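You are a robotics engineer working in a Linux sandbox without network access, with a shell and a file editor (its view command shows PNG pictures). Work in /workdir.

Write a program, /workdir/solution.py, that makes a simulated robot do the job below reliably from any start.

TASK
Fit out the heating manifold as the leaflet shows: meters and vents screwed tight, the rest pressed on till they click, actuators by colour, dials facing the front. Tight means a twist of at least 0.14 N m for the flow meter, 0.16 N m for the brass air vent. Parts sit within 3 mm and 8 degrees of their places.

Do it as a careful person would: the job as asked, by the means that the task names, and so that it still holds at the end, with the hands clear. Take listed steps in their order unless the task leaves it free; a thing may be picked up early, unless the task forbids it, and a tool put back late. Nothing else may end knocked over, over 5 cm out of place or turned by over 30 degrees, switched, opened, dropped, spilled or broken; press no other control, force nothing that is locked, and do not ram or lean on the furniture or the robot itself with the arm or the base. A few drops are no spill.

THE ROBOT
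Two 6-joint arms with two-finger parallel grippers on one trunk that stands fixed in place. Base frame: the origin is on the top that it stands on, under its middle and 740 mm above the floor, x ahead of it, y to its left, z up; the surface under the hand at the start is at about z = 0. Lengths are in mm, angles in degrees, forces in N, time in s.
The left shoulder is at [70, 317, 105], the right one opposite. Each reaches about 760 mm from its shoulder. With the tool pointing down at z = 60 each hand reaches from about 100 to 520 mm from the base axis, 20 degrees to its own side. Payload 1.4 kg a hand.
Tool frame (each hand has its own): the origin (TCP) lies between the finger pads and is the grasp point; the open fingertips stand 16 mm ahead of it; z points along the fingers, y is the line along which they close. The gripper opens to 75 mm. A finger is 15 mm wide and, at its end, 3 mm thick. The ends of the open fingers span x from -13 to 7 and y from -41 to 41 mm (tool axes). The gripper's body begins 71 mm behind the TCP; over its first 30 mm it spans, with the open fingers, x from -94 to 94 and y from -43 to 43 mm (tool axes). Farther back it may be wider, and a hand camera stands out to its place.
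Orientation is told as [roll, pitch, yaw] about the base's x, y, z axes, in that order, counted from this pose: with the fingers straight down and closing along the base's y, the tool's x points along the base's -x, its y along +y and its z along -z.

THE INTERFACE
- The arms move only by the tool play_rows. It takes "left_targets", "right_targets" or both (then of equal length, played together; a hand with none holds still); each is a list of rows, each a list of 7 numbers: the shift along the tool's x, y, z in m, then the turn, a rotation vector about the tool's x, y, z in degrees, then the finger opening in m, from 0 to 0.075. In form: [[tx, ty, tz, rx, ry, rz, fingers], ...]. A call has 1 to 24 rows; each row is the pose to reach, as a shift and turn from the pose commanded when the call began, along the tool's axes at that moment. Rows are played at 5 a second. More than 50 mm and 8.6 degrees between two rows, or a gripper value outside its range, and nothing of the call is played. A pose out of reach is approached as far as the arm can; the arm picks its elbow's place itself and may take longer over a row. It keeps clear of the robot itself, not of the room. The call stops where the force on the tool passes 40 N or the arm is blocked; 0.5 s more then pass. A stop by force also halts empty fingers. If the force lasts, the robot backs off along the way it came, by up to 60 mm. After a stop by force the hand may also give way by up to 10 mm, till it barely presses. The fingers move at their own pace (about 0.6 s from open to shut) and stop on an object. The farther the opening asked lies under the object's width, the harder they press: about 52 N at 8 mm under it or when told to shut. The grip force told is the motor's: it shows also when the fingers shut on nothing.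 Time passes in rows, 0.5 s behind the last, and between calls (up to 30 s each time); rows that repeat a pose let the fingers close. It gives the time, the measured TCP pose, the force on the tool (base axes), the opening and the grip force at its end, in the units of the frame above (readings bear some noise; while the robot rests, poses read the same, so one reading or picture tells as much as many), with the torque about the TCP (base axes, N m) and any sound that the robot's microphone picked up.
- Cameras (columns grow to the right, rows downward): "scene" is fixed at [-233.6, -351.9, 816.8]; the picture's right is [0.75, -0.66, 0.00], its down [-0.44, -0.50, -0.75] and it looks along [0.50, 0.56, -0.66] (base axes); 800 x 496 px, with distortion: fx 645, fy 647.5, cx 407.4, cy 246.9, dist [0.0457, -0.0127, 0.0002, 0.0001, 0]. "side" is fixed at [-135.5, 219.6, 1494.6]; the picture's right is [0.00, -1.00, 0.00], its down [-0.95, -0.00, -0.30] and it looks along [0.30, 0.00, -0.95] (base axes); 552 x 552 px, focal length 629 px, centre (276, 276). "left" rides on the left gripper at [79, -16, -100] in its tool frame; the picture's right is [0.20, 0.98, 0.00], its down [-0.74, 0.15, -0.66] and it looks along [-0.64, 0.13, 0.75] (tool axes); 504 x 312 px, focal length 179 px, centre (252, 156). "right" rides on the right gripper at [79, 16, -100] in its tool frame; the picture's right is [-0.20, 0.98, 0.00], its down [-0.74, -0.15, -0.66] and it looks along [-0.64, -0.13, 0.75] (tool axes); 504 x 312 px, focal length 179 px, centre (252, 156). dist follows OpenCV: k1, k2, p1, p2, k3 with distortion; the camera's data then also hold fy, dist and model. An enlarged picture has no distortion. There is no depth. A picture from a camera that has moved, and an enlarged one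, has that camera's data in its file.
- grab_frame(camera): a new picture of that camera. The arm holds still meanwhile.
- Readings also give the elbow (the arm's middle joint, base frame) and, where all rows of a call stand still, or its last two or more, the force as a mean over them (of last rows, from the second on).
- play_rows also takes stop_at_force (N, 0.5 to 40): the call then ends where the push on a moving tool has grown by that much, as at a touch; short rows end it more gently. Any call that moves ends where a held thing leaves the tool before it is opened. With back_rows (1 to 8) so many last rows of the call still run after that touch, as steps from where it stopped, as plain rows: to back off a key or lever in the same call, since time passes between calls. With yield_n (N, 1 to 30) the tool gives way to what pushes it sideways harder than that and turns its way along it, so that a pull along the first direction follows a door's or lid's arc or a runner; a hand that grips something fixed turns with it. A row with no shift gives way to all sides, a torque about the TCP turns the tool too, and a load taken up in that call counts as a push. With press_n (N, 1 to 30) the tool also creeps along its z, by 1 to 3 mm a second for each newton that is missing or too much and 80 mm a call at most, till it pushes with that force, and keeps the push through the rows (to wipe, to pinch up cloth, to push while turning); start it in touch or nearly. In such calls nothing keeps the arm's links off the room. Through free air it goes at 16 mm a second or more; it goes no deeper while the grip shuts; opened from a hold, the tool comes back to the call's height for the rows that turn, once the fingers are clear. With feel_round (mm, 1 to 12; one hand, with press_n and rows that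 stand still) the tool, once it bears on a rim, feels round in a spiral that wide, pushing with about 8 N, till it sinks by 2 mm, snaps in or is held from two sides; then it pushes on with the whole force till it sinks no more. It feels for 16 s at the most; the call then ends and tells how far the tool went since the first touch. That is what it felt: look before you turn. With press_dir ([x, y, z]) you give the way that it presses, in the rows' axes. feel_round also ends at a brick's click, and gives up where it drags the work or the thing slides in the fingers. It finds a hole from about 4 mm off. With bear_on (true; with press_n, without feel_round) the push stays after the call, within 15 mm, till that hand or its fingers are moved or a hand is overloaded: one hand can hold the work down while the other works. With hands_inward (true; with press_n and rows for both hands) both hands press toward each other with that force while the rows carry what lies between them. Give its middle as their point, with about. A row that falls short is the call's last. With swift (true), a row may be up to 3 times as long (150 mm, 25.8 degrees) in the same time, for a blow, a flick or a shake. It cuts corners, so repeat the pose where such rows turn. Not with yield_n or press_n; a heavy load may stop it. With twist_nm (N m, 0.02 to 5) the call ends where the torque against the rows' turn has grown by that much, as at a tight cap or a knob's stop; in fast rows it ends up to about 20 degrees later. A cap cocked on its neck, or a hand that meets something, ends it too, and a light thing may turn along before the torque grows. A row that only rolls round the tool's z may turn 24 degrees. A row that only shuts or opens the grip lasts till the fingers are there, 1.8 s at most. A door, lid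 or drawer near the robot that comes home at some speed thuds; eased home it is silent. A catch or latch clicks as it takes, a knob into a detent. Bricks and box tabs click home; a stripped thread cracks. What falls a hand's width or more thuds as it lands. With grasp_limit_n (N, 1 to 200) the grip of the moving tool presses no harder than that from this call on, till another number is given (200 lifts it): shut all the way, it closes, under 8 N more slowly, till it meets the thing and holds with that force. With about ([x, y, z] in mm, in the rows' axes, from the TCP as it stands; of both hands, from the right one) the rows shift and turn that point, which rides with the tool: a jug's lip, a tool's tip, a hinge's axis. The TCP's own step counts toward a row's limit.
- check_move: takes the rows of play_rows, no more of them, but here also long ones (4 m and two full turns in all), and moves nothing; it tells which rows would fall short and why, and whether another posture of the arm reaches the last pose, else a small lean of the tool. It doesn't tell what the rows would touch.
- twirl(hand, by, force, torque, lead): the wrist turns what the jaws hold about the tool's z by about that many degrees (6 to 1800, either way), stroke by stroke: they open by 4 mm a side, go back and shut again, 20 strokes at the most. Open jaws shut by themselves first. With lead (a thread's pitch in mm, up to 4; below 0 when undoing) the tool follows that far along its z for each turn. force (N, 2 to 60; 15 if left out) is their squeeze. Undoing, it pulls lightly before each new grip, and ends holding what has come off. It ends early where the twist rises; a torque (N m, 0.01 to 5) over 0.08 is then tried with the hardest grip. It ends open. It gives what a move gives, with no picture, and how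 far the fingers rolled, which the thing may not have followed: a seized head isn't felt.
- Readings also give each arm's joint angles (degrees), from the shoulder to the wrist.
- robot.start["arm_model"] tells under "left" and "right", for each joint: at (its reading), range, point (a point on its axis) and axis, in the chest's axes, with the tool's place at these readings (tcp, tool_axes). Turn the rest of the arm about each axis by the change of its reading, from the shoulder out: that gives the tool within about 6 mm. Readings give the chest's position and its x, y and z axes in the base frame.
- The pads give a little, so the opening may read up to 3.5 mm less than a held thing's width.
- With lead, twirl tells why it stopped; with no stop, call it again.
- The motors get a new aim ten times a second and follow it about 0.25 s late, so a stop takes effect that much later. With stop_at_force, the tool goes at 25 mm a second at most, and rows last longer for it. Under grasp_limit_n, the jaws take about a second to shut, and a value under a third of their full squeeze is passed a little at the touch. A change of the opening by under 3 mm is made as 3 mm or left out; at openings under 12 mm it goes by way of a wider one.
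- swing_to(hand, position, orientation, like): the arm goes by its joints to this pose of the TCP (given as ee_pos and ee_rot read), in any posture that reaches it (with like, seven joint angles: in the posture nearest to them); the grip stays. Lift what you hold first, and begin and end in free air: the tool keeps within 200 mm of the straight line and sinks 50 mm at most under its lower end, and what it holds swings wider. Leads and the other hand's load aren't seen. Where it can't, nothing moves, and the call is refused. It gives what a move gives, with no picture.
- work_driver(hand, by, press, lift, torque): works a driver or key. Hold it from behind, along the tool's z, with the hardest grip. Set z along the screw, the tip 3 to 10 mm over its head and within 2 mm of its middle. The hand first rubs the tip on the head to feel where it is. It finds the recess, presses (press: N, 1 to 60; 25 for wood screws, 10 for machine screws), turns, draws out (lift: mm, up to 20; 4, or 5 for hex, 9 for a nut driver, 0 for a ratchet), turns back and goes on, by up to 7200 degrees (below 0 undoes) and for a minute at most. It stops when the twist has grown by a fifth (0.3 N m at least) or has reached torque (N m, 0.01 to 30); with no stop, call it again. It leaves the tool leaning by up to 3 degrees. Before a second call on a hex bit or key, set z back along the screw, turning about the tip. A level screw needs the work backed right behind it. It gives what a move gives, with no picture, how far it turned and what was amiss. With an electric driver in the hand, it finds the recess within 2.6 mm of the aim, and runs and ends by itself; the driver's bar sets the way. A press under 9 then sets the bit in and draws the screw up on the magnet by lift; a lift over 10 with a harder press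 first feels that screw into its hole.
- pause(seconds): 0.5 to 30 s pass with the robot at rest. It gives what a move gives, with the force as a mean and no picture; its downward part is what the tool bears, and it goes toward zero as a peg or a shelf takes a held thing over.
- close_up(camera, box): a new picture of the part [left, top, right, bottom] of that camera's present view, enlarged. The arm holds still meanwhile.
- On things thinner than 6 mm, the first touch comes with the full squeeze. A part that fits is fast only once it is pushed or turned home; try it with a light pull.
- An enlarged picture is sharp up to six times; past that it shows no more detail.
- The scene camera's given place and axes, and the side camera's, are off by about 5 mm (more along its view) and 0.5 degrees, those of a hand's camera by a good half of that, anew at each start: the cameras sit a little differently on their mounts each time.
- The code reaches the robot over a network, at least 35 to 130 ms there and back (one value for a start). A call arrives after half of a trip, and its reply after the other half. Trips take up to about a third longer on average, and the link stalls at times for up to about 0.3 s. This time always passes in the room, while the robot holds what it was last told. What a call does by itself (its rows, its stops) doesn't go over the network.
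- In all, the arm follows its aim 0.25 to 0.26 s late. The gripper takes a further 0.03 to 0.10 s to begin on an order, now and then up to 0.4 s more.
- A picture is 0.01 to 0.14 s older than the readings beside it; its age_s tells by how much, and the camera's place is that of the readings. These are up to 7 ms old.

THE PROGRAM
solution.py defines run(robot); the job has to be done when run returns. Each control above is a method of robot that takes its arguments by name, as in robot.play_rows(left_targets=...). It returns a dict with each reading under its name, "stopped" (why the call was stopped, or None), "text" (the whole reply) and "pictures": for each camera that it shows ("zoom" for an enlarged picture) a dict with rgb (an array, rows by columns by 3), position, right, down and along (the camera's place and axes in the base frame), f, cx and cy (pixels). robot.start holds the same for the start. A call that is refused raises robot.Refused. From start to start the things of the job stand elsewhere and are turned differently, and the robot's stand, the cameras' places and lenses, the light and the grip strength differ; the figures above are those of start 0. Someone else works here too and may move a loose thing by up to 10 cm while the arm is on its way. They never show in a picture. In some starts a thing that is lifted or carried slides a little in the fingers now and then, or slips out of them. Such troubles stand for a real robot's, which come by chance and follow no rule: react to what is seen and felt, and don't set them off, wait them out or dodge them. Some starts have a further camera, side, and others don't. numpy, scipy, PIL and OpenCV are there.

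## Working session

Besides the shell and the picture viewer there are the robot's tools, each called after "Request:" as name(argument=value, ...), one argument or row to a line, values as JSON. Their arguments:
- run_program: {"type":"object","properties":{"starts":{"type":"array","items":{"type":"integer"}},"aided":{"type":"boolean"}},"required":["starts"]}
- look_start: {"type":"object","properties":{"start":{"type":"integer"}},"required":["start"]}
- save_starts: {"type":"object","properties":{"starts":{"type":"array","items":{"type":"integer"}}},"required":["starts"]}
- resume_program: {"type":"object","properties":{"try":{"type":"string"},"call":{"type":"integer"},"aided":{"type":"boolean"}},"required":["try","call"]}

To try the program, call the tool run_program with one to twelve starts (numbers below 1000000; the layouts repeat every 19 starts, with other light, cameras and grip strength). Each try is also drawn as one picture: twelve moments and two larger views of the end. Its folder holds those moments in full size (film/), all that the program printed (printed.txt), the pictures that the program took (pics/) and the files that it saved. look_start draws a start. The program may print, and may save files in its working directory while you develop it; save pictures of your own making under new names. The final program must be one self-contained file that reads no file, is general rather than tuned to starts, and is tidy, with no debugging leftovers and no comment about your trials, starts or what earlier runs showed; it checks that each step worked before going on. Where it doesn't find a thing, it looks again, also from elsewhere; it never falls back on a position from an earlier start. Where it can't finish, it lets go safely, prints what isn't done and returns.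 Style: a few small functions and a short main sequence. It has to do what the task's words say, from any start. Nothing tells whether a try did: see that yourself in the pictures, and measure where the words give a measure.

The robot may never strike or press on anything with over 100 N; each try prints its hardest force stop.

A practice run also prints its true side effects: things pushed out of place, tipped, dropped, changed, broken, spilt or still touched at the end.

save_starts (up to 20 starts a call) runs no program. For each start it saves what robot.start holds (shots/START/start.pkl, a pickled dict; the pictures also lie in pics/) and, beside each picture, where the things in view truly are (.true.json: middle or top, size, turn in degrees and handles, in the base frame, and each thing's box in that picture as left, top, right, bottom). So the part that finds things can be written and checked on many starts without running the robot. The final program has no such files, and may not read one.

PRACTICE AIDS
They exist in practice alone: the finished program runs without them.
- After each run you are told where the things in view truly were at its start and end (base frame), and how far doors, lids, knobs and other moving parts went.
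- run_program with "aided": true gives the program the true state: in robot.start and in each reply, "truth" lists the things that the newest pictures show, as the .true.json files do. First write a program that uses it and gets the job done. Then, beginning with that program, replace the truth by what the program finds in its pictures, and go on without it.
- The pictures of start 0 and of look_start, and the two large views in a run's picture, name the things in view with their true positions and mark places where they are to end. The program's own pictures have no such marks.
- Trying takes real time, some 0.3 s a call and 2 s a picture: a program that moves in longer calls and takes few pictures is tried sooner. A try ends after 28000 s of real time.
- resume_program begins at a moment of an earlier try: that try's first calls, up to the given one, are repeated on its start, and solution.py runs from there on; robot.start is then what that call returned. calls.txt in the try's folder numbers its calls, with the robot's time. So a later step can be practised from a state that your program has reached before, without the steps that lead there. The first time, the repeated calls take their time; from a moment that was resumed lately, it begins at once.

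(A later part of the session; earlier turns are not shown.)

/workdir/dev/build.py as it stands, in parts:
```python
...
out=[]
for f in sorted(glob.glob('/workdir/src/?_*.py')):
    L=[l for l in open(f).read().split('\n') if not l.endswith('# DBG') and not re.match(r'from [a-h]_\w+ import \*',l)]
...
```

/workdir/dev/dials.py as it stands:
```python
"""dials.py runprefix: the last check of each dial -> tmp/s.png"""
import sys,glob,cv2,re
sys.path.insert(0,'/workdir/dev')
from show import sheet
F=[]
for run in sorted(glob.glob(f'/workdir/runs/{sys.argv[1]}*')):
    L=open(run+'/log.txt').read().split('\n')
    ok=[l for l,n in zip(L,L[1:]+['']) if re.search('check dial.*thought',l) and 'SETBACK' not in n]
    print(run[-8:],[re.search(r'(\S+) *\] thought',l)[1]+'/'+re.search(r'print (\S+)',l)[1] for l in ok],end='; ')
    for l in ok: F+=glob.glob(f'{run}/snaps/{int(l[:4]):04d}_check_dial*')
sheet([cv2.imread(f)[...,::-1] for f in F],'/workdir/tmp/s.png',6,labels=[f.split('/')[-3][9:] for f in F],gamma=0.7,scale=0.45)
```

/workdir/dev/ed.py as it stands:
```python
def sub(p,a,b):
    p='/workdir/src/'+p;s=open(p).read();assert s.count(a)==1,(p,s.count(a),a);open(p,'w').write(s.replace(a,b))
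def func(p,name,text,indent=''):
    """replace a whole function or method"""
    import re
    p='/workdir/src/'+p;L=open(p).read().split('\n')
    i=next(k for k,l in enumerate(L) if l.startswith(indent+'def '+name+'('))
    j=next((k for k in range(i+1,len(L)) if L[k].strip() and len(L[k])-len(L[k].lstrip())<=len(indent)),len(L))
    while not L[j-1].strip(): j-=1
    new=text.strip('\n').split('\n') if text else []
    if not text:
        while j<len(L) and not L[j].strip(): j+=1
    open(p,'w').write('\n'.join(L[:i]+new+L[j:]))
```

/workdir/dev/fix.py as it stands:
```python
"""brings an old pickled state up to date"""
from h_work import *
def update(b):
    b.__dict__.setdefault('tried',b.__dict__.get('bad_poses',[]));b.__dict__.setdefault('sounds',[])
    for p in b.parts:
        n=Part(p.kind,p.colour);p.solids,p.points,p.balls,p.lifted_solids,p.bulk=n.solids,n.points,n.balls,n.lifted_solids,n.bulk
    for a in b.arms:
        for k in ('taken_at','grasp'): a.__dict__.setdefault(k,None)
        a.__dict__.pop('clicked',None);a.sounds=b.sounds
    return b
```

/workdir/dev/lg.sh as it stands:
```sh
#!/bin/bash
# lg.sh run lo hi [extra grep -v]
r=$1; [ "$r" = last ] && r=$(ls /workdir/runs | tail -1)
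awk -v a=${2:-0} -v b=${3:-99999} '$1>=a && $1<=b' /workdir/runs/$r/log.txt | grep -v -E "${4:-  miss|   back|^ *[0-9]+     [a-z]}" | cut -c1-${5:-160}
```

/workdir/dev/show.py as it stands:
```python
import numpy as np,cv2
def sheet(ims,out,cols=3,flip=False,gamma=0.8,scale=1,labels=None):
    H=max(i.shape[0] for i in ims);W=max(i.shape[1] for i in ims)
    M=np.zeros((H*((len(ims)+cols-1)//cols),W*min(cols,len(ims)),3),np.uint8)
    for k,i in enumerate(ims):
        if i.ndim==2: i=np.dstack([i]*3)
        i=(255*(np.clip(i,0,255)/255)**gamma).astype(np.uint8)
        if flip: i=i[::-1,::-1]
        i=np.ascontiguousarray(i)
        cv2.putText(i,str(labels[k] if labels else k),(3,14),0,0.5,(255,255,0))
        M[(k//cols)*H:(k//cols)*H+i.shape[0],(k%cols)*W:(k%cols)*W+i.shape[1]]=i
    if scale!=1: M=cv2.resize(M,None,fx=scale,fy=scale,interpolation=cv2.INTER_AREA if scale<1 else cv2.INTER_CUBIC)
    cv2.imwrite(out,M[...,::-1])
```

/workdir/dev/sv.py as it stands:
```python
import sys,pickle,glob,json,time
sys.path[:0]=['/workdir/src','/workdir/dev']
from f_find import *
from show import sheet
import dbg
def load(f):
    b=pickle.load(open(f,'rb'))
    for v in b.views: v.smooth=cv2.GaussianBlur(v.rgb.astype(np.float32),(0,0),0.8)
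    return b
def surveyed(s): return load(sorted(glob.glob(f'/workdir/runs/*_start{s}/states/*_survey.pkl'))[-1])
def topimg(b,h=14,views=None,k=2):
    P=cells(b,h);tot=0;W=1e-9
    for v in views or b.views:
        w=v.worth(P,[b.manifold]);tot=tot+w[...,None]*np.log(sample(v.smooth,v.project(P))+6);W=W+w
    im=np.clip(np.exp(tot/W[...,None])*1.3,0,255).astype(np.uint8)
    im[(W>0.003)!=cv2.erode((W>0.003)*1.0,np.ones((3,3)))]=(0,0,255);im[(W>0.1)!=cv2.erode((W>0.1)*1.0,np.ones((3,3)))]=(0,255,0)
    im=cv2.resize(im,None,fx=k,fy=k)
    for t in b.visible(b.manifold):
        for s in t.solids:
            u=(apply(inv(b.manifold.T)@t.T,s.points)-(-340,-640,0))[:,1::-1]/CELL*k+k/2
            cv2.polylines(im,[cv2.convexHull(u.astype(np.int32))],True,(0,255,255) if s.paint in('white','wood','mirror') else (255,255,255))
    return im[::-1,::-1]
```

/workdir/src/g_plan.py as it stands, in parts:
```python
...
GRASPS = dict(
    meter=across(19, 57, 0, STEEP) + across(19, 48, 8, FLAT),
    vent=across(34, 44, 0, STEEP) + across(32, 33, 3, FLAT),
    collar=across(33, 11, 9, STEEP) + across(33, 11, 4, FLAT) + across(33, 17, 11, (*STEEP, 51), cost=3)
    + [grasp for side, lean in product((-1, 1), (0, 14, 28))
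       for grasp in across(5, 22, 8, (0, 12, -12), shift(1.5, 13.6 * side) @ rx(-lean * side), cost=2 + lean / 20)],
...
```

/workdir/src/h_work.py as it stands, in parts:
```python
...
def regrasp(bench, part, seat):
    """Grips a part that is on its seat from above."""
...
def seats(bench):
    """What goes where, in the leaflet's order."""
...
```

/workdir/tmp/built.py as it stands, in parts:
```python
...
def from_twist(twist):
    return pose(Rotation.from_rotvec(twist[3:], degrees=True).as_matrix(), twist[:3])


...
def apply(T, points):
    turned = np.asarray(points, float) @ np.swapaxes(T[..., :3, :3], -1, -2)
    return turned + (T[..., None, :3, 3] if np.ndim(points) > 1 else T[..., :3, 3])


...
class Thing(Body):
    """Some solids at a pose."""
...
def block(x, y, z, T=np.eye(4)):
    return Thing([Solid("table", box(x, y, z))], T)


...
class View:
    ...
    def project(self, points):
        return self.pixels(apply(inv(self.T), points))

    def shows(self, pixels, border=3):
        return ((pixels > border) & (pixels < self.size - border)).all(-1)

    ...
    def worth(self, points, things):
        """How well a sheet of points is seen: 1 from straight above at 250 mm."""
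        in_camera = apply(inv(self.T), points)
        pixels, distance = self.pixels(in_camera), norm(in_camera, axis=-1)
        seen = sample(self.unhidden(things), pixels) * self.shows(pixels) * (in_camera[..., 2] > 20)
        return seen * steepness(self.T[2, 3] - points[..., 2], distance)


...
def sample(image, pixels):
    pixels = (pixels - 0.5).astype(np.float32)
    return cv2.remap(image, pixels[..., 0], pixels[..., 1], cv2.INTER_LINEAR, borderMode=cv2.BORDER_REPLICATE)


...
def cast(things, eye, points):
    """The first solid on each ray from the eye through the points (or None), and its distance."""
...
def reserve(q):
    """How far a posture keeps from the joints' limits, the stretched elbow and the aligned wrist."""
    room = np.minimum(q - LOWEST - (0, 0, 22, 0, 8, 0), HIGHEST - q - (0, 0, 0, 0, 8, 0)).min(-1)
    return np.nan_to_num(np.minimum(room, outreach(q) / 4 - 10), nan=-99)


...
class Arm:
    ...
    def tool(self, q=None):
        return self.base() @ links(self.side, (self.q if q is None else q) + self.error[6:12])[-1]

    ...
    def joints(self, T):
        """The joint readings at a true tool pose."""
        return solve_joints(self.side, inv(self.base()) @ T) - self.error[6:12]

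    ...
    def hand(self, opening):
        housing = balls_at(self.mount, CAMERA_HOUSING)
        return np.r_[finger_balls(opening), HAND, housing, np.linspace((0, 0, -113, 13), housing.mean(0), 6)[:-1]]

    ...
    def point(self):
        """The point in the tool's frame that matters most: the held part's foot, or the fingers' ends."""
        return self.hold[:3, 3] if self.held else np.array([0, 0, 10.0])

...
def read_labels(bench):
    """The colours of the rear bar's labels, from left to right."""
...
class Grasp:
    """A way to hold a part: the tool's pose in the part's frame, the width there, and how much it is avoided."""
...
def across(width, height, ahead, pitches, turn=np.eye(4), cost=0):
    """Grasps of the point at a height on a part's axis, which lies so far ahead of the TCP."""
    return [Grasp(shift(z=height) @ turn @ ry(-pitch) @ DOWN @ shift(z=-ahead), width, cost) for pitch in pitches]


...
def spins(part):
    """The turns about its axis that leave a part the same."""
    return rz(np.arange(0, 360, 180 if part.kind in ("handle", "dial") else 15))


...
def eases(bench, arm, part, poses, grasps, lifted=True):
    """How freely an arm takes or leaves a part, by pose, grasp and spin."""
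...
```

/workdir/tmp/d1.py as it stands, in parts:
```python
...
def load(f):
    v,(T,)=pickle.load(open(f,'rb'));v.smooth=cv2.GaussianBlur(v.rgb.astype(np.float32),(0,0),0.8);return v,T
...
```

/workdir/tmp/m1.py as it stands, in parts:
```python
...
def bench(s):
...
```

```bash
cd /workdir; for n in 864 890 895 1115 1181 1248 1457 1487 1490 1521 1541 1861; do sed -n ${n}p tmp/built.py; done; grep -n "regrasp\|outer, depth" src/*.py
```

```text
    """How far the camera is from each point in each posture; endless where the point is out of the picture or behind the hand."""
    bench.unexplored = [block((-900, 900), (-1500, 1500), (-500, 160)), block((200, 900), (-1500, 20), (-500, 270), manifold.T)]
    """The camera's pose as the manifold in a view tells it, or None; the view's own may be `doubt` degrees off, and shifted."""
    """Finds the parts that lay among some points of the table afresh; one that is not seen keeps its place if that is free."""
    spots = apply(bench.manifold.T @ BARS[1], np.array([box((-19.2,), (y - 17, y, y + 17), (57, 73)) for y in PORTS])[:, :, None])
    + [grasp for side, ahead in product((90, -90), (2, 11)) for grasp in across(52, 26, ahead, (0, 7), rx(side), cost=2 + ahead / 5)],
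    gains = [colour_evidence(view, Thing(part_solids(twin.kind, twin.colour), T), others)[0] + 25 * (twin is part) for twin in twins]
    rates = rate_poses(whole, Thing(part.lifted_solids, part.T), poses, 1.5, others, 3) - np.sqrt(x ** 2 + z ** 2 + pitch ** 2 / 4) / 120
    fits = [refine([view], Thing(part.lifted_solids, T), [3, 2, 1, 0.7], [2, 1.5, 2, 1.5, 4, 1.5], others, tool) for T in guesses]
        worth = np.exp(12 * (unit(eyes - point) @ unit(np.array(sides)).T).max(1)) / np.maximum(distance, 150) * np.where(free > distance, 1, 0.1)
    """Looks for a part and its neighbours round a place, then all over the bench, and has a close look at what is like it."""
            + [(f"{colour} handle", bar @ shift(0, VALVE_Y, 90.7) @ rz(90)) for colour, bar in (("blue", rear), ("red", front))]
src/c_sight.py:114:    outer, depth = cast(scene, eye, apply(thing.T, points + 0.7 * normals))
src/h_work.py:361:def regrasp(bench, part, seat):
src/h_work.py:439:    arm = arm or (turn_dial(bench, part, seat) if part.kind == "dial" else regrasp(bench, part, seat))
```

```bash
cd /workdir; cat > tmp/e.py <<'E'
import sys,glob,os;sys.path[:0]=['/workdir/dev']
from ed import *
def s(a,b):
    f=[os.path.basename(f) for f in glob.glob('/workdir/src/?_*.py') if a in open(f).read()];assert len(f)==1,(a,f);sub(f[0],a,b)
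s('outer, depth = cast','outer, _ = cast')
s('def regrasp(bench, part, seat):','def regrasp(bench, part):');s('else regrasp(bench, part, seat))','else regrasp(bench, part))')
s('How far the camera is from each point in each posture; endless where the point is out of the picture or behind the hand.','How far the camera is from each point in each posture; endless where it does not see the point.')
s('(-500, 160)), block((200, 900)','(-500, 160)),\n                        block((200, 900)')
s("or None; the view's own may be `doubt` degrees off, and shifted.","or None; it may be `doubt` degrees off.")
s('Finds the parts that lay among some points of the table afresh; one that is not seen keeps its place if that is free.','Finds the parts among some points of the table afresh; one that is not seen keeps its place if that is free.')
s('''    spots = apply(bench.manifold.T @ BARS[1], np.array([box((-19.2,), (y - 17, y, y + 17), (57, 73)) for y in PORTS])[:, :, None])
    changes = np.zeros((4, 3))
    for view in bench.views:
        flat = spots.reshape(-1, 3)
        _, depth = cast([bench.manifold, *view.gripper], view.T[:3, 3], flat)
        clear = (depth > norm(flat - view.T[:3, 3], axis=1) - 1) & view.shows(view.project(flat))
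        if clear.all() and view.T[0, 3] < flat[0, 0] - 60:
            tones = np.median(sample(view.tones(1), view.project(flat).reshape(4, -1, 2)), axis=1)
''','''    spots = apply(bench.manifold.T @ BARS[1], np.vstack([box((-19.2,), (y - 17, y, y + 17), (57, 73)) for y in PORTS]))
    changes = np.zeros((4, 3))
    for view in bench.views:
        _, depth = cast([bench.manifold, *view.gripper], view.T[:3, 3], spots)
        clear = (depth > norm(spots - view.T[:3, 3], axis=1) - 1) & view.shows(view.project(spots))
        if clear.all() and view.T[0, 3] < spots[0, 0] - 60:
            tones = np.median(sample(view.tones(1), view.project(spots).reshape(4, -1, 2)), axis=1)
''')
s('(2, 11)) for grasp in across(52','(2, 11))\n       for grasp in across(52')
s(', others)[0] + 25 * (twin is part) for twin in twins]',', others)[0] + 25 * (twin is part)\n             for twin in twins]')
s('poses, 1.5, others, 3) - np.sqrt(x ** 2','poses, 1.5, others, 3)\n    rates -= np.sqrt(x ** 2')
s('others, tool) for T in guesses]','others, tool)\n            for T in guesses]')
s('''np.maximum(distance, 150) * np.where(free > distance, 1, 0.1)''','''np.maximum(distance, 150)
        worth[free <= distance] *= 0.1''')
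s('Looks for a part and its neighbours round a place, then all over the bench, and has a close look at what is like it.','Looks for a part and its neighbours round a place, then all over the bench, and inspects what is like it.')
s('@ rz(90)) for colour, bar in','@ rz(90))\n               for colour, bar in')
E
python tmp/e.py; cat > tmp/t.py <<'E'
import sys
sys.path[:0]=['/workdir/src','/workdir/dev']
from sv import *
for s in (233,234,235,236,237,238,239,240):
    b=surveyed(s);b.manifold=Thing(b.manifold.solids[:-4],b.manifold.T);print(s,read_labels(b)==b.zones,b.zones)
E
python tmp/t.py; grep -n "rates" src/h_work.py | cut -c1-140; cp -r src old/src_ctx_1920
```

```text
233 True ('green', 'yellow', 'purple', 'orange')
234 True ('green', 'yellow', 'purple', 'orange')
235 True ('green', 'yellow', 'purple', 'orange')
236 True ('green', 'yellow', 'purple', 'orange')
237 True ('green', 'yellow', 'purple', 'orange')
238 True ('green', 'yellow', 'purple', 'orange')
239 True ('green', 'yellow', 'purple', 'orange')
240 True ('green', 'yellow', 'purple', 'orange')
90:    rates = rate_poses(whole, Thing(part.lifted_solids, part.T), poses, 1.5, others, 3)
91:    rates -= np.sqrt(x ** 2 + z ** 2 + pitch ** 2 / 4) / 120
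92:    guesses = np.array([part.T, poses[np.where(pitch == 0, rates, -9).argmax()], poses[rates.argmax()]])
97:    log("  held", support, to_twist(inv(tool) @ T @ inv(arm.hold)), "of", *[f[1] for f in fits], pitch[rates.argmax()])  # DBG
```

Request:
run_program(
  starts=[241,243,244,245,246,247,248,249],
)

```text
start 241: the program ran to its end; ended at 2893 s after 1555 calls; force stops 1, the hardest at 40 N; side effects: none; picture: runs/080_start241/film.png
truly, at the start (base frame, mm): flow meter middle [170.0, 64.0, 53.0], turned -101.0 degrees; flow meter middle [158.0, -1.0, 53.0], turned -101.0 degrees; flow meter middle [146.0, -66.0, 53.0], turned -101.0 degrees; flow meter middle [233.0, 52.0, 53.0], turned -101.0 degrees; red locking collar middle [157.0, 426.0, 11.0], turned 108.0 degrees; red locking collar middle [410.0, 439.0, 11.0], turned 133.0 degrees; red locking collar middle [145.0, 605.0, 11.0], turned -96.0 degrees; red locking collar middle [155.0, 362.0, 11.0], turned 150.0 degrees; brass air vent middle [221.0, -13.0, 52.0], turned -101.0 degrees; brass air vent middle [209.0, -78.0, 52.0], turned -101.0 degrees; green actuator middle [362.0, 516.0, 26.0], turned -59.0 degrees; yellow actuator middle [407.0, 741.0, 21.0], turned -114.0 degrees; purple actuator middle [510.0, 522.0, 21.0], turned -42.0 degrees; orange actuator middle [382.0, 647.0, 26.0], turned -99.0 degrees; red valve handle middle [294.0, 631.0, 9.0], turned 2.0 degrees; blue valve handle middle [471.0, 641.0, 9.0], turned -145.0 degrees
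truly, at the end (base frame, mm): flow meter middle [285.0, 260.0, 121.0], turned 35.0 degrees; flow meter middle [285.0, 210.0, 121.0], turned 17.0 degrees; flow meter middle [285.0, 310.0, 121.0], turned 48.0 degrees; flow meter middle [285.0, 160.0, 121.0], turned -132.0 degrees; red locking collar middle [285.0, 310.0, 95.0], turned 109.0 degrees; red locking collar middle [285.0, 160.0, 95.0], turned -165.0 degrees; red locking collar middle [285.0, 260.0, 95.0], turned -136.0 degrees; red locking collar middle [285.0, 210.0, 95.0], turned -8.0 degrees; brass air vent middle [285.0, 94.0, 120.0], turned 7.0 degrees; brass air vent middle [375.0, 94.0, 160.0], turned 10.0 degrees; green actuator middle [375.0, 310.0, 156.0], turned 46.0 degrees; yellow actuator middle [375.0, 260.0, 156.0], turned 144.0 degrees; purple actuator middle [375.0, 210.0, 156.0], turned 131.0 degrees; orange actuator middle [375.0, 160.0, 156.0], turned 142.0 degrees; red valve handle middle [285.0, 432.0, 104.0], turned 90.0 degrees; blue valve handle middle [375.0, 432.0, 144.0], turned 91.0 degrees
steps 18 [] calls 1555 MB 485 cpu 230 ['603 a pose is out of reach', '1425 stopped in row 6 (left hand):']

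start 243: the program ran to its end; ended at 2874 s after 1495 calls; force stops 0; side effects: none; picture: runs/080_start243/film.png
truly, at the start (base frame, mm): flow meter middle [262.0, -409.0, 53.0], turned -90.0 degrees; flow meter middle [262.0, -475.0, 53.0], turned -90.0 degrees; flow meter middle [262.0, -541.0, 53.0], turned -90.0 degrees; flow meter middle [326.0, -409.0, 53.0], turned -90.0 degrees; red locking collar middle [201.0, -1.0, 11.0], turned -146.0 degrees; red locking collar middle [548.0, 77.0, 11.0], turned -132.0 degrees; red locking collar middle [43.0, 90.0, 11.0], turned -172.0 degrees; red locking collar middle [352.0, 277.0, 11.0], turned 52.0 degrees; brass air vent middle [326.0, -475.0, 52.0], turned -90.0 degrees; brass air vent middle [326.0, -541.0, 52.0], turned -90.0 degrees; green actuator middle [311.0, 84.0, 21.0], turned 11.0 degrees; yellow actuator middle [271.0, 242.0, 26.0], turned -94.0 degrees; purple actuator middle [450.0, 105.0, 26.0], turned -78.0 degrees; orange actuator middle [384.0, 180.0, 26.0], turned -109.0 degrees; red valve handle middle [200.0, 68.0, 9.0], turned 20.0 degrees; blue valve handle middle [423.0, 241.0, 9.0], turned 8.0 degrees
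truly, at the end (base frame, mm): flow meter middle [285.0, -140.0, 121.0], turned -58.0 degrees; flow meter middle [285.0, -90.0, 121.0], turned -8.0 degrees; flow meter middle [285.0, -240.0, 121.0], turned -59.0 degrees; flow meter middle [285.0, -190.0, 121.0], turned -58.0 degrees; red locking collar middle [285.0, -140.0, 95.0], turned -177.0 degrees; red locking collar middle [285.0, -240.0, 95.0], turned -146.0 degrees; red locking collar middle [285.0, -190.0, 95.0], turned -84.0 degrees; red locking collar middle [285.0, -90.0, 95.0], turned 83.0 degrees; brass air vent middle [375.0, -306.0, 160.0], turned -40.0 degrees; brass air vent middle [285.0, -306.0, 120.0], turned -39.0 degrees; green actuator middle [375.0, -90.0, 156.0], turned -155.0 degrees; yellow actuator middle [375.0, -140.0, 156.0], turned -77.0 degrees; purple actuator middle [375.0, -190.0, 156.0], turned -108.0 degrees; orange actuator middle [375.0, -240.0, 156.0], turned -79.0 degrees; red valve handle middle [285.0, 32.0, 104.0], turned 90.0 degrees; blue valve handle middle [375.0, 32.0, 144.0], turned 92.0 degrees
steps 18 [] calls 1495 MB 439 cpu 219 ['652 a pose is out of reach', '1380 the dial does not face the fr']

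start 244: the program ran to its end; ended at 3133 s after 1592 calls; force stops 0; side effects: none; picture: runs/080_start244/film.png
truly, at the start (base frame, mm): flow meter middle [165.0, -481.0, 53.0], turned -112.0 degrees; flow meter middle [141.0, -542.0, 53.0], turned -112.0 degrees; flow meter middle [116.0, -603.0, 53.0], turned -112.0 degrees; flow meter middle [225.0, -505.0, 53.0], turned -112.0 degrees; red locking collar middle [446.0, -74.0, 11.0], turned -51.0 degrees; red locking collar middle [207.0, 138.0, 11.0], turned -172.0 degrees; red locking collar middle [225.0, -228.0, 11.0], turned 165.0 degrees; red locking collar middle [223.0, -33.0, 11.0], turned -163.0 degrees; brass air vent middle [200.0, -566.0, 52.0], turned -112.0 degrees; brass air vent middle [175.0, -627.0, 52.0], turned -112.0 degrees; green actuator middle [363.0, -7.0, 21.0], turned 175.0 degrees; yellow actuator middle [295.0, 136.0, 21.0], turned 38.0 degrees; purple actuator middle [562.0, -37.0, 26.0], turned -60.0 degrees; orange actuator middle [406.0, 117.0, 26.0], turned -75.0 degrees; red valve handle middle [537.0, 229.0, 9.0], turned -157.0 degrees; blue valve handle middle [119.0, -83.0, 9.0], turned -65.0 degrees
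truly, at the end (base frame, mm): flow meter middle [285.0, -340.0, 121.0], turned 1.0 degrees; flow meter middle [285.0, -190.0, 121.0], turned 66.0 degrees; flow meter middle [285.0, -240.0, 121.0], turned 32.0 degrees; flow meter middle [285.0, -290.0, 121.0], turned 2.0 degrees; red locking collar middle [285.0, -290.0, 95.0], turned -95.0 degrees; red locking collar middle [285.0, -240.0, 95.0], turned -67.0 degrees; red locking collar middle [285.0, -340.0, 95.0], turned 26.0 degrees; red locking collar middle [285.0, -190.0, 95.0], turned 139.0 degrees; brass air vent middle [285.0, -406.0, 120.0], turned 20.0 degrees; brass air vent middle [375.0, -406.0, 160.0], turned 30.0 degrees; green actuator middle [375.0, -190.0, 156.0], turned -164.0 degrees; yellow actuator middle [375.0, -240.0, 156.0], turned 165.0 degrees; purple actuator middle [375.0, -290.0, 156.0], turned -168.0 degrees; orange actuator middle [375.0, -340.0, 156.0], turned 180.0 degrees; red valve handle middle [285.0, -68.0, 104.0], turned 90.0 degrees; blue valve handle middle [375.0, -68.0, 144.0], turned 88.0 degrees
steps 18 [] calls 1592 MB 544 cpu 267 ['1454 the dial is out of reach']

start 245: the program ran to its end; ended at 2858 s after 1561 calls; force stops 1, the hardest at 56 N; side effects: none; picture: runs/080_start245/film.png
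truly, at the start (base frame, mm): flow meter middle [193.0, 87.0, 53.0], turned -118.0 degrees; flow meter middle [163.0, 29.0, 53.0], turned -118.0 degrees; flow meter middle [132.0, -30.0, 53.0], turned -118.0 degrees; flow meter middle [250.0, 57.0, 53.0], turned -118.0 degrees; red locking collar middle [115.0, 551.0, 11.0], turned -114.0 degrees; red locking collar middle [299.0, 813.0, 11.0], turned -179.0 degrees; red locking collar middle [142.0, 266.0, 11.0], turned 98.0 degrees; red locking collar middle [583.0, 592.0, 11.0], turned 161.0 degrees; brass air vent middle [219.0, -1.0, 52.0], turned -118.0 degrees; brass air vent middle [188.0, -59.0, 52.0], turned -118.0 degrees; green actuator middle [298.0, 512.0, 26.0], turned -123.0 degrees; purple actuator middle [486.0, 487.0, 21.0], turned -86.0 degrees; orange actuator middle [403.0, 568.0, 26.0], turned -105.0 degrees; red valve handle middle [216.0, 742.0, 9.0], turned -22.0 degrees; blue valve handle middle [442.0, 736.0, 9.0], turned 115.0 degrees; dial thermometer middle [519.0, 163.0, 7.0], turned -179.0 degrees
truly, at the end (base frame, mm): flow meter middle [285.0, 260.0, 121.0], turned -135.0 degrees; flow meter middle [285.0, 210.0, 121.0], turned -118.0 degrees; flow meter middle [285.0, 310.0, 121.0], turned -47.0 degrees; flow meter middle [285.0, 160.0, 121.0], turned 18.0 degrees; red locking collar middle [285.0, 310.0, 95.0], turned -144.0 degrees; red locking collar middle [285.0, 260.0, 95.0], turned -77.0 degrees; red locking collar middle [285.0, 210.0, 95.0], turned -69.0 degrees; red locking collar middle [285.0, 160.0, 95.0], turned 78.0 degrees; brass air vent middle [285.0, 94.0, 120.0], turned -125.0 degrees; brass air vent middle [375.0, 94.0, 160.0], turned -119.0 degrees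; green actuator middle [375.0, 310.0, 156.0], turned 146.0 degrees; yellow actuator middle [375.0, 260.0, 156.0], turned 132.0 degrees; purple actuator middle [375.0, 210.0, 156.0], turned 152.0 degrees; orange actuator middle [375.0, 160.0, 156.0], turned -153.0 degrees; red valve handle middle [285.0, 432.0, 104.0], turned 90.0 degrees; blue valve handle middle [375.0, 432.0, 144.0], turned 89.0 degrees
steps 18 [] calls 1561 MB 486 cpu 235 ['1285 the red handle has turned in ', '1301 the part sits badly in the fi', '1304 stopped in row 16 (left hand)', '1326 the red handle has turned in ']

start 246: the program ran to its end; ended at 1876 s after 937 calls; force stops 0; side effects: none; picture: runs/080_start246/film.png
truly, at the start (base frame, mm): flow meter middle [203.0, -217.0, 53.0], turned -84.0 degrees; flow meter middle [210.0, -283.0, 53.0], turned -84.0 degrees; flow meter middle [217.0, -349.0, 53.0], turned -84.0 degrees; flow meter middle [266.0, -211.0, 53.0], turned -84.0 degrees; red locking collar middle [614.0, 434.0, 11.0], turned 164.0 degrees; red locking collar middle [328.0, 365.0, 11.0], turned -67.0 degrees; red locking collar middle [185.0, 322.0, 11.0], turned 118.0 degrees; red locking collar middle [336.0, 294.0, 11.0], turned 173.0 degrees; brass air vent middle [273.0, -276.0, 52.0], turned -84.0 degrees; brass air vent middle [280.0, -342.0, 52.0], turned -84.0 degrees; green actuator middle [417.0, 257.0, 26.0], turned -101.0 degrees; yellow actuator middle [297.0, 528.0, 21.0], turned 61.0 degrees; purple actuator middle [452.0, 324.0, 26.0], turned -110.0 degrees; orange actuator middle [258.0, 344.0, 26.0], turned -63.0 degrees; red valve handle middle [152.0, 424.0, 9.0], turned -157.0 degrees; blue valve handle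 middle [566.0, 342.0, 9.0], turned 44.0 degrees
truly, at the end (base frame, mm): flow meter middle [285.0, 60.0, 121.0], turned -72.0 degrees; flow meter middle [285.0, -40.0, 121.0], turned -23.0 degrees; flow meter middle [285.0, 10.0, 121.0], turned 60.0 degrees; flow meter middle [285.0, 110.0, 121.0], turned -11.0 degrees; red locking collar middle [614.0, 434.0, 11.0], turned 164.0 degrees; red locking collar middle [285.0, 110.0, 95.0], turned -36.0 degrees; red locking collar middle [112.0, 571.0, 11.0], turned -104.0 degrees; red locking collar middle [285.0, 60.0, 95.0], turned 8.0 degrees; brass air vent middle [273.0, -276.0, 52.0], turned -84.0 degrees; brass air vent middle [280.0, -342.0, 52.0], turned -84.0 degrees; green actuator middle [417.0, 257.0, 26.0], turned -101.0 degrees; yellow actuator middle [297.0, 528.0, 21.0], turned 61.0 degrees; purple actuator middle [452.0, 324.0, 26.0], turned -110.0 degrees; orange actuator middle [258.0, 344.0, 26.0], turned -63.0 degrees; red valve handle middle [152.0, 424.0, 9.0], turned -157.0 degrees; blue valve handle middle [566.0, 342.0, 9.0], turned 44.0 degrees
steps 7 ['6 FAILED'] calls 937 MB 456 cpu 199 []

start 247: the program ran to its end; ended at 3067 s after 1621 calls; force stops 0; side effects: none; picture: runs/080_start247/film.png
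truly, at the start (base frame, mm): flow meter middle [274.0, -5.0, 53.0], turned -79.0 degrees; flow meter middle [287.0, -70.0, 53.0], turned -79.0 degrees; flow meter middle [299.0, -134.0, 53.0], turned -79.0 degrees; flow meter middle [336.0, 7.0, 53.0], turned -79.0 degrees; red locking collar middle [272.0, 581.0, 11.0], turned 39.0 degrees; red locking collar middle [69.0, 483.0, 11.0], turned -146.0 degrees; red locking collar middle [278.0, 741.0, 11.0], turned 90.0 degrees; red locking collar middle [521.0, 413.0, 11.0], turned 2.0 degrees; brass air vent middle [349.0, -57.0, 52.0], turned -79.0 degrees; brass air vent middle [362.0, -122.0, 52.0], turned -79.0 degrees; green actuator middle [354.0, 503.0, 26.0], turned -101.0 degrees; yellow actuator middle [382.0, 718.0, 21.0], turned 117.0 degrees; purple actuator middle [436.0, 539.0, 26.0], turned -75.0 degrees; orange actuator middle [365.0, 592.0, 26.0], turned -108.0 degrees; red valve handle middle [143.0, 505.0, 9.0], turned -176.0 degrees; blue valve handle middle [621.0, 540.0, 9.0], turned 140.0 degrees
truly, at the end (base frame, mm): flow meter middle [285.0, 260.0, 121.0], turned -29.0 degrees; flow meter middle [285.0, 210.0, 121.0], turned -28.0 degrees; flow meter middle [285.0, 310.0, 121.0], turned -9.0 degrees; flow meter middle [285.0, 160.0, 121.0], turned -41.0 degrees; red locking collar middle [285.0, 260.0, 95.0], turned -35.0 degrees; red locking collar middle [285.0, 310.0, 95.0], turned -145.0 degrees; red locking collar middle [285.0, 160.0, 95.0], turned -47.0 degrees; red locking collar middle [285.0, 210.0, 95.0], turned 152.0 degrees; brass air vent middle [285.0, 94.0, 120.0], turned -26.0 degrees; brass air vent middle [375.0, 94.0, 160.0], turned -115.0 degrees; green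 actuator middle [375.0, 310.0, 156.0], turned -155.0 degrees; yellow actuator middle [375.0, 260.0, 156.0], turned 131.0 degrees; purple actuator middle [375.0, 210.0, 156.0], turned -134.0 degrees; orange actuator middle [375.0, 160.0, 156.0], turned -168.0 degrees; red valve handle middle [285.0, 432.0, 104.0], turned 90.0 degrees; blue valve handle middle [375.0, 432.0, 144.0], turned 89.0 degrees
steps 18 [] calls 1621 MB 487 cpu 214 ['685 the collar is not home', '820 a pose is out of reach', '838 a pose is out of reach', '976 stopped in row 24 (left hand):', '1277 a pose is out of reach']

start 248: the program ran to its end; ended at 2738 s after 1460 calls; force stops 0; side effects: none; picture: runs/080_start248/film.png
truly, at the start (base frame, mm): flow meter middle [313.0, 130.0, 53.0], turned -107.0 degrees; flow meter middle [294.0, 67.0, 53.0], turned -107.0 degrees; flow meter middle [274.0, 4.0, 53.0], turned -107.0 degrees; flow meter middle [374.0, 111.0, 53.0], turned -107.0 degrees; red locking collar middle [296.0, 691.0, 11.0], turned -148.0 degrees; red locking collar middle [125.0, 426.0, 11.0], turned 54.0 degrees; red locking collar middle [226.0, 485.0, 11.0], turned -59.0 degrees; red locking collar middle [186.0, 767.0, 11.0], turned -169.0 degrees; brass air vent middle [355.0, 48.0, 52.0], turned -107.0 degrees; brass air vent middle [336.0, -15.0, 52.0], turned -107.0 degrees; green actuator middle [322.0, 517.0, 26.0], turned -56.0 degrees; yellow actuator middle [384.0, 804.0, 21.0], turned -3.0 degrees; purple actuator middle [445.0, 557.0, 21.0], turned 51.0 degrees; orange actuator middle [448.0, 659.0, 26.0], turned -78.0 degrees; red valve handle middle [536.0, 404.0, 9.0], turned -78.0 degrees; blue valve handle middle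 [87.0, 620.0, 9.0], turned -126.0 degrees
truly, at the end (base frame, mm): flow meter middle [285.0, 260.0, 121.0], turned -13.0 degrees; flow meter middle [285.0, 360.0, 121.0], turned -70.0 degrees; flow meter middle [285.0, 410.0, 121.0], turned -29.0 degrees; flow meter middle [285.0, 310.0, 121.0], turned -23.0 degrees; red locking collar middle [285.0, 360.0, 95.0], turned 136.0 degrees; red locking collar middle [285.0, 260.0, 95.0], turned -36.0 degrees; red locking collar middle [285.0, 310.0, 95.0], turned 63.0 degrees; red locking collar middle [285.0, 410.0, 95.0], turned 102.0 degrees; brass air vent middle [285.0, 194.0, 120.0], turned -88.0 degrees; brass air vent middle [375.0, 194.0, 160.0], turned -57.0 degrees; green actuator middle [375.0, 410.0, 156.0], turned 62.0 degrees; yellow actuator middle [375.0, 360.0, 156.0], turned -170.0 degrees; purple actuator middle [375.0, 310.0, 156.0], turned 126.0 degrees; orange actuator middle [375.0, 260.0, 156.0], turned 151.0 degrees; red valve handle middle [285.0, 532.0, 104.0], turned 90.0 degrees; blue valve handle middle [375.0, 532.0, 144.0], turned 89.0 degrees
steps 18 [] calls 1460 MB 482 cpu 213 []

start 249: the program ran to its end; ended at 3114 s after 1631 calls; force stops 0; side effects: none; picture: runs/080_start249/film.png
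truly, at the start (base frame, mm): flow meter middle [267.0, -2.0, 53.0], turned -87.0 degrees; flow meter middle [270.0, -68.0, 53.0], turned -87.0 degrees; flow meter middle [273.0, -134.0, 53.0], turned -87.0 degrees; flow meter middle [331.0, 1.0, 53.0], turned -87.0 degrees; red locking collar middle [112.0, 721.0, 11.0], turned 6.0 degrees; red locking collar middle [460.0, 513.0, 11.0], turned 157.0 degrees; red locking collar middle [540.0, 390.0, 11.0], turned -53.0 degrees; red locking collar middle [169.0, 267.0, 11.0], turned 124.0 degrees; brass air vent middle [334.0, -65.0, 52.0], turned -87.0 degrees; brass air vent middle [337.0, -131.0, 52.0], turned -87.0 degrees; green actuator middle [338.0, 468.0, 26.0], turned -96.0 degrees; yellow actuator middle [400.0, 788.0, 21.0], turned 91.0 degrees; purple actuator middle [442.0, 584.0, 26.0], turned -65.0 degrees; orange actuator middle [287.0, 580.0, 21.0], turned 52.0 degrees; red valve handle middle [524.0, 642.0, 9.0], turned 151.0 degrees; blue valve handle middle [450.0, 387.0, 9.0], turned -95.0 degrees
truly, at the end (base frame, mm): flow meter middle [285.0, 210.0, 121.0], turned 17.0 degrees; flow meter middle [285.0, 260.0, 121.0], turned 5.0 degrees; flow meter middle [285.0, 310.0, 121.0], turned 2.0 degrees; flow meter middle [285.0, 160.0, 121.0], turned -9.0 degrees; red locking collar middle [285.0, 310.0, 95.0], turned 110.0 degrees; red locking collar middle [285.0, 260.0, 95.0], turned -66.0 degrees; red locking collar middle [285.0, 210.0, 95.0], turned 96.0 degrees; red locking collar middle [285.0, 160.0, 95.0], turned 22.0 degrees; brass air vent middle [375.0, 94.0, 160.0], turned -31.0 degrees; brass air vent middle [285.0, 94.0, 120.0], turned -118.0 degrees; green actuator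 middle [375.0, 310.0, 156.0], turned 45.0 degrees; yellow actuator middle [375.0, 260.0, 156.0], turned 96.0 degrees; purple actuator middle [375.0, 210.0, 156.0], turned -160.0 degrees; orange actuator middle [375.0, 160.0, 156.0], turned 116.0 degrees; red valve handle middle [285.0, 432.0, 104.0], turned 90.0 degrees; blue valve handle middle [375.0, 432.0, 144.0], turned 90.0 degrees
steps 18 [] calls 1631 MB 493 cpu 277 ['749 a pose is out of reach', '944 the green is not where it was', '1511 the dial is not home']
```

```bash
cd /workdir; grep -n "== " runs/080_start246/log.txt | tail -2; bash dev/lg.sh 080_start246 585 760 | cut -c1-120 | grep -v -E "colours|carry" | tail -n +1 | head -60; echo; bash dev/lg.sh 080_start245 1275 1312 | cut -c1-160 | grep -v -E "colours"; python dev/dials.py 080
```

```text
417: 522 == collar
450: 567 == collar
 589   down [-0.   0.9 -0.5 -0.  -0.   0.3]
 591  pick collar [144.9 -43.9  11. ] 6.15 left 0
 595   inspect collar 0.41 0.68 [ 0.2  0.8 -0.7] [ 0.  -0.1 -2.2]
 602    at [-0.5 -1.4 -5.3  0.7 -0.1  0.3]
 603   grip 31.50 for 33 50.50
 606   held 0.84 [ 1.2  0.1  3.2 -0.  -1.7 -0.1] of 0.78 0.84 0.81 -4.00
 606  deliver 4.63 [145.8  75.9   0. ]
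 609   held 0.76 [-0.2 -0.2  0.3 -0.4 -0.  -0. ] of 0.76 0.76 0.76 0.00
 614   down [ 0.4 -0.  -0.8  0.1  0.2 -0.1]
 616  pick collar [146.2  75.8  11. ] 6.15 left 0
 620   inspect collar 0.44 0.66 [-0.8  0.1 -1.2] [-0.1 -0.  -1.2]
 625    at [-0.9 -0.7 -2.   0.2 -0.3  0. ]
 626   grip 31.50 for 33 49.80
 629   held 0.79 [ 1.1 -0.   1.7 -0.2 -1.2  0.2] of 0.79 0.77 0.77 0.00
 629  deliver 4.62 [122.3 579.9   0. ]
 633   held 0.78 [-0.   0.1  0.1  0.1 -0.   0.4] of 0.78 0.78 0.78 0.00
 638   down [ 1.6  0.5  0.9 -0.1 -0.2  0. ]
 640  pick collar [120.7 580.3  11. ] 6.15 left 0
 644   inspect collar 0.39 0.67 [-1.6  0.2 -0.1] [ 0.1 -0.1 -1.3]
 651    at [-1.2  1.5 -1.5 -0.2 -0.4 -0.1]
 652   grip 31.50 for 33 50.00
 655   held 0.80 [ 1.   0.2  0.6  0.4 -1.8  0.3] of 0.78 0.78 0.80 -4.00
 655  deliver 4.62 [217.8   3.8   0. ]
 659   held 0.81 [ 0.1 -0.2 -0.1 -0.4  0.   0.1] of 0.81 0.78 0.78 0.00
 664   down [ 0.1  0.  -0.7  0.  -0.3  0. ]
 666  pick collar [217.9   3.8  11. ] 6.15 left 0
 670   inspect collar 0.36 0.64 [-0.4  0.7 -1. ] [-0.1 -0.   1.7]
 677    at [-1.1  1.4 -4.4 -0.4 -0.8 -0.3]
 678   grip 31.70 for 33 49.90
 681   held 0.81 [ 1.1 -0.1  2.5 -0.1 -0.8  0.1] of 0.81 0.79 0.78 -4.00
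 681  deliver 4.62 [194.3 603.8   0. ]
 685   held 0.81 [-0.   0.1  0.2  0.2 -0.1  0. ] of 0.81 0.81 0.81 0.00
 690   down [ 0.9  1.3  1.7 -0.2  0.   0.5]
 692  pick collar [192.8 604.3  11. ] 6.15 left 0
 696   inspect collar 0.31 0.67 [-0.3  0.6 -0. ] [ 0.1 -0.1  1. ]
 703    at [-0.6  1.6 -4.1 -0.4 -1.1 -0.3]
 704   grip 31.70 for 33 49.80
 707   held 0.80 [ 0.4  0.1  1.4  0.5 -1.3  0. ] of 0.78 0.80 0.80 0.00
 707  deliver 4.62 [145.8   3.9   0. ]
 711   held 0.78 [ 0.  -0.  -0.1 -0.  -0.   0.1] of 0.78 0.78 0.78 0.00
 716   down [ 0.  -0.5 -0.6 -0.2  0.1  0.3]
 718  pick collar [145.7   3.3  11. ] 6.15 left 0
 722   inspect collar 0.40 0.64 [ 0.7  1.2 -0.9] [-0.1 -0.   1.4]
 725    at [-1.  -0.3 -3.9  0.  -0.6  0.1]
 726   grip 31.70 for 33 49.80
 729   held 0.84 [ 0.8 -0.   3.4  0.  -1.2  0.1] of 0.84 0.82 0.82 0.00
 729  deliver 4.63 [362.1 387.7   0. ]
 733   held 0.82 [-0.3 -0.   0.4 -0.3  0.1 -0. ] of 0.82 0.82 0.82 0.00
 738   down [-0.1  0.6  1.4 -0.1  0.4  0. ]
 740  pick collar [361.8 388.2  11. ] 6.15 left 0
 744   inspect collar 0.35 0.72 [0.2 1.5 0.2] [ 0.  -0.1  0.6]
 751    at [ 0.3  0.1  0.6 -0.1 -0.1 -0.3]
 752   grip 31.70 for 33 50.00
 755   held 0.84 [-0.   0.1 -1.9  0.1 -2.1  0.2] of 0.84 0.79 0.78 -4.00
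 755  deliver 4.60 [217.8  75.8   0. ]
 759   held 0.75 [-0.  -0.1 -0.  -0.2 -0.   0.3] of 0.75 0.75 0.75 0.00

1279    at [18.4  9.4  1.  -2.6  5.1 -0. ]
1280   grip 18.10 for 16 58.60
1283   held 0.17 [ -6.1  -0.   -1.1   0.1 -11.4  -0.1] of 0.09 0.04 0.17 -12.00
1285   held anyhow 0.79 [-15.9   4.9   7.4  33.3 165.  -27. ]
1285 !! SETBACK the red handle has turned in the fingers
1287   held 0.78 [ 0.   0.  -0.  -0.  -0.1  0.1] of 0.78 0.76 0.69 8.00
1287  deliver -103.00 [130.6 705.8   9. ]
1287    carry 0.00 11.96 [61. 61. 61. 62. 64. 65. 67. 67. 67.]
1301 !! SETBACK the part sits badly in the fingers
1301  pick red handle [425.   20.6  10.1] 7.69 left 15
1303   ! play_rows stopped in row 16 (left hand): the force on the tool passed its limit at 56 N (the readings are from after the stop); the commanded pose is n
1304 !! SETBACK stopped in row 16 (left hand): the force on the tool passed its limit at 56 N (the readings are from after the stop); the commanded pose is now 
1304  pick red handle [425.   20.6  10.1] 7.55 left 15
1308   inspect red handle 0.32 0.65 [-4.2 11.5 -1.7] [-0.  -0.  15.4]
1308  pick red handle [420.8  32.    8.5] 6.74 left 18
1309    route 89 0.00 15.21
start241 ['0.9/5.42', '-0.7/6.94']; start243 ['0.9/12.17', '0.9/12.61']; start244 ['1.5/12.19', '1.1/10.11']; start245 ['-2.4/9.25', '-0.3/6.83']; start246 []; start247 ['-0.2/10.78', '0./9.97']; start248 ['0.5/11.14', '-1.6/9.97']; start249 ['0.6/9.83', '1.1/12.17']; 
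```

```bash
cd /workdir; ls runs/080_start246/states | awk -F_ '$1>560 && $1<660' | tr '\n' ' '; cat > tmp/t.py <<'E'
import sys,pickle,glob
sys.path[:0]=['/workdir/src','/workdir/dev']
from h_work import *
import fix
np.set_printoptions(precision=1,suppress=True,linewidth=200)
for n in ('0604','0627','0653'):
    b=fix.update(pickle.load(open(glob.glob(f'runs/080_start246/states/{n}*')[0],'rb')))
    S=seats(b);seat=S[6][1];arm=b.arms[0];p=arm.held;G=GRASPS['collar']
    if n=='0604':
        for a in b.arms: print('puts',eases(b,a,p,[seat],G)[0].max(1)[:25])
        print('spin',eases(b,arm,p,[seat],G[:1])[0,0])
        for tw in ((1,0,0,0,0,0),(0,0,3,0,0,0),(0,0,0,0,-1.7,0),(1,0,3,0,-1.7,0)):
            g=Grasp(G[0].tool@inv(from_twist(np.array(tw,float))),33);print(tw,eases(b,arm,p,[seat],[g])[0,0].max())
        for a in b.arms:
            T=seat@spins(p)@G[0].tool;print(reserve(a.joints(T)))
E
python tmp/t.py
```

```text
0562_collar.pkl 0567_collar.pkl 0578_collar.pkl 0591_collar.pkl 0604_collar.pkl 0616_collar.pkl 0627_collar.pkl 0640_collar.pkl 0653_collar.pkl puts [  5.3   5.1   2.3   5.3   3.1   3.3 -98.3  -0.1 -98.7 -99.  -99.3 -99.6   0.3 -98.7 -99.  -99.3 -99.6  -2.6   2.   -0.6   2.3   1.5   4.1  -2.7  -0.5]
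puts [ -98.     5.     2.9    5.2    3.3    3.3  -98.3   -0.2    1.7  -99.   -99.3  -99.6    0.4  -98.7  -99.   -99.3  -99.6 -101.     1.9    0.2    2.2    1.7    4.2   -2.7   -0.5]
spin [-98.  -98.  -98.  -98.  -98.   -2.  -98.  -98.  -98.  -98.  -98.  -98.  -98.  -98.  -98.  -98.  -98.    0.5   5.3 -98.  -98.  -98.  -98.  -98. ]
(1, 0, 0, 0, 0, 0) 5.210814909661207
(0, 0, 3, 0, 0, 0) 4.349343202269971
(0, 0, 0, 0, -1.7, 0) 0.5884399797149624
(1, 0, 3, 0, -1.7, 0) 0.33600581283114717
[ 10.4  11.4  12.5  13.6  14.1  -1.6 -17.9 -34.5 -51.4 -55.6 -38.6 -22.   -5.7  10.1  13.5  12.5  11.4  10.3   9.4   8.7   8.3   8.3   8.7   9.4]
[  6.1   4.9   3.9   3.4   3.4   3.8   4.8   6.    7.4   8.8  10.1  11.2  -1.  -17.2 -33.7 -50.6 -56.5 -39.7 -23.1  -7.    8.8  10.2   8.9   7.5]
```

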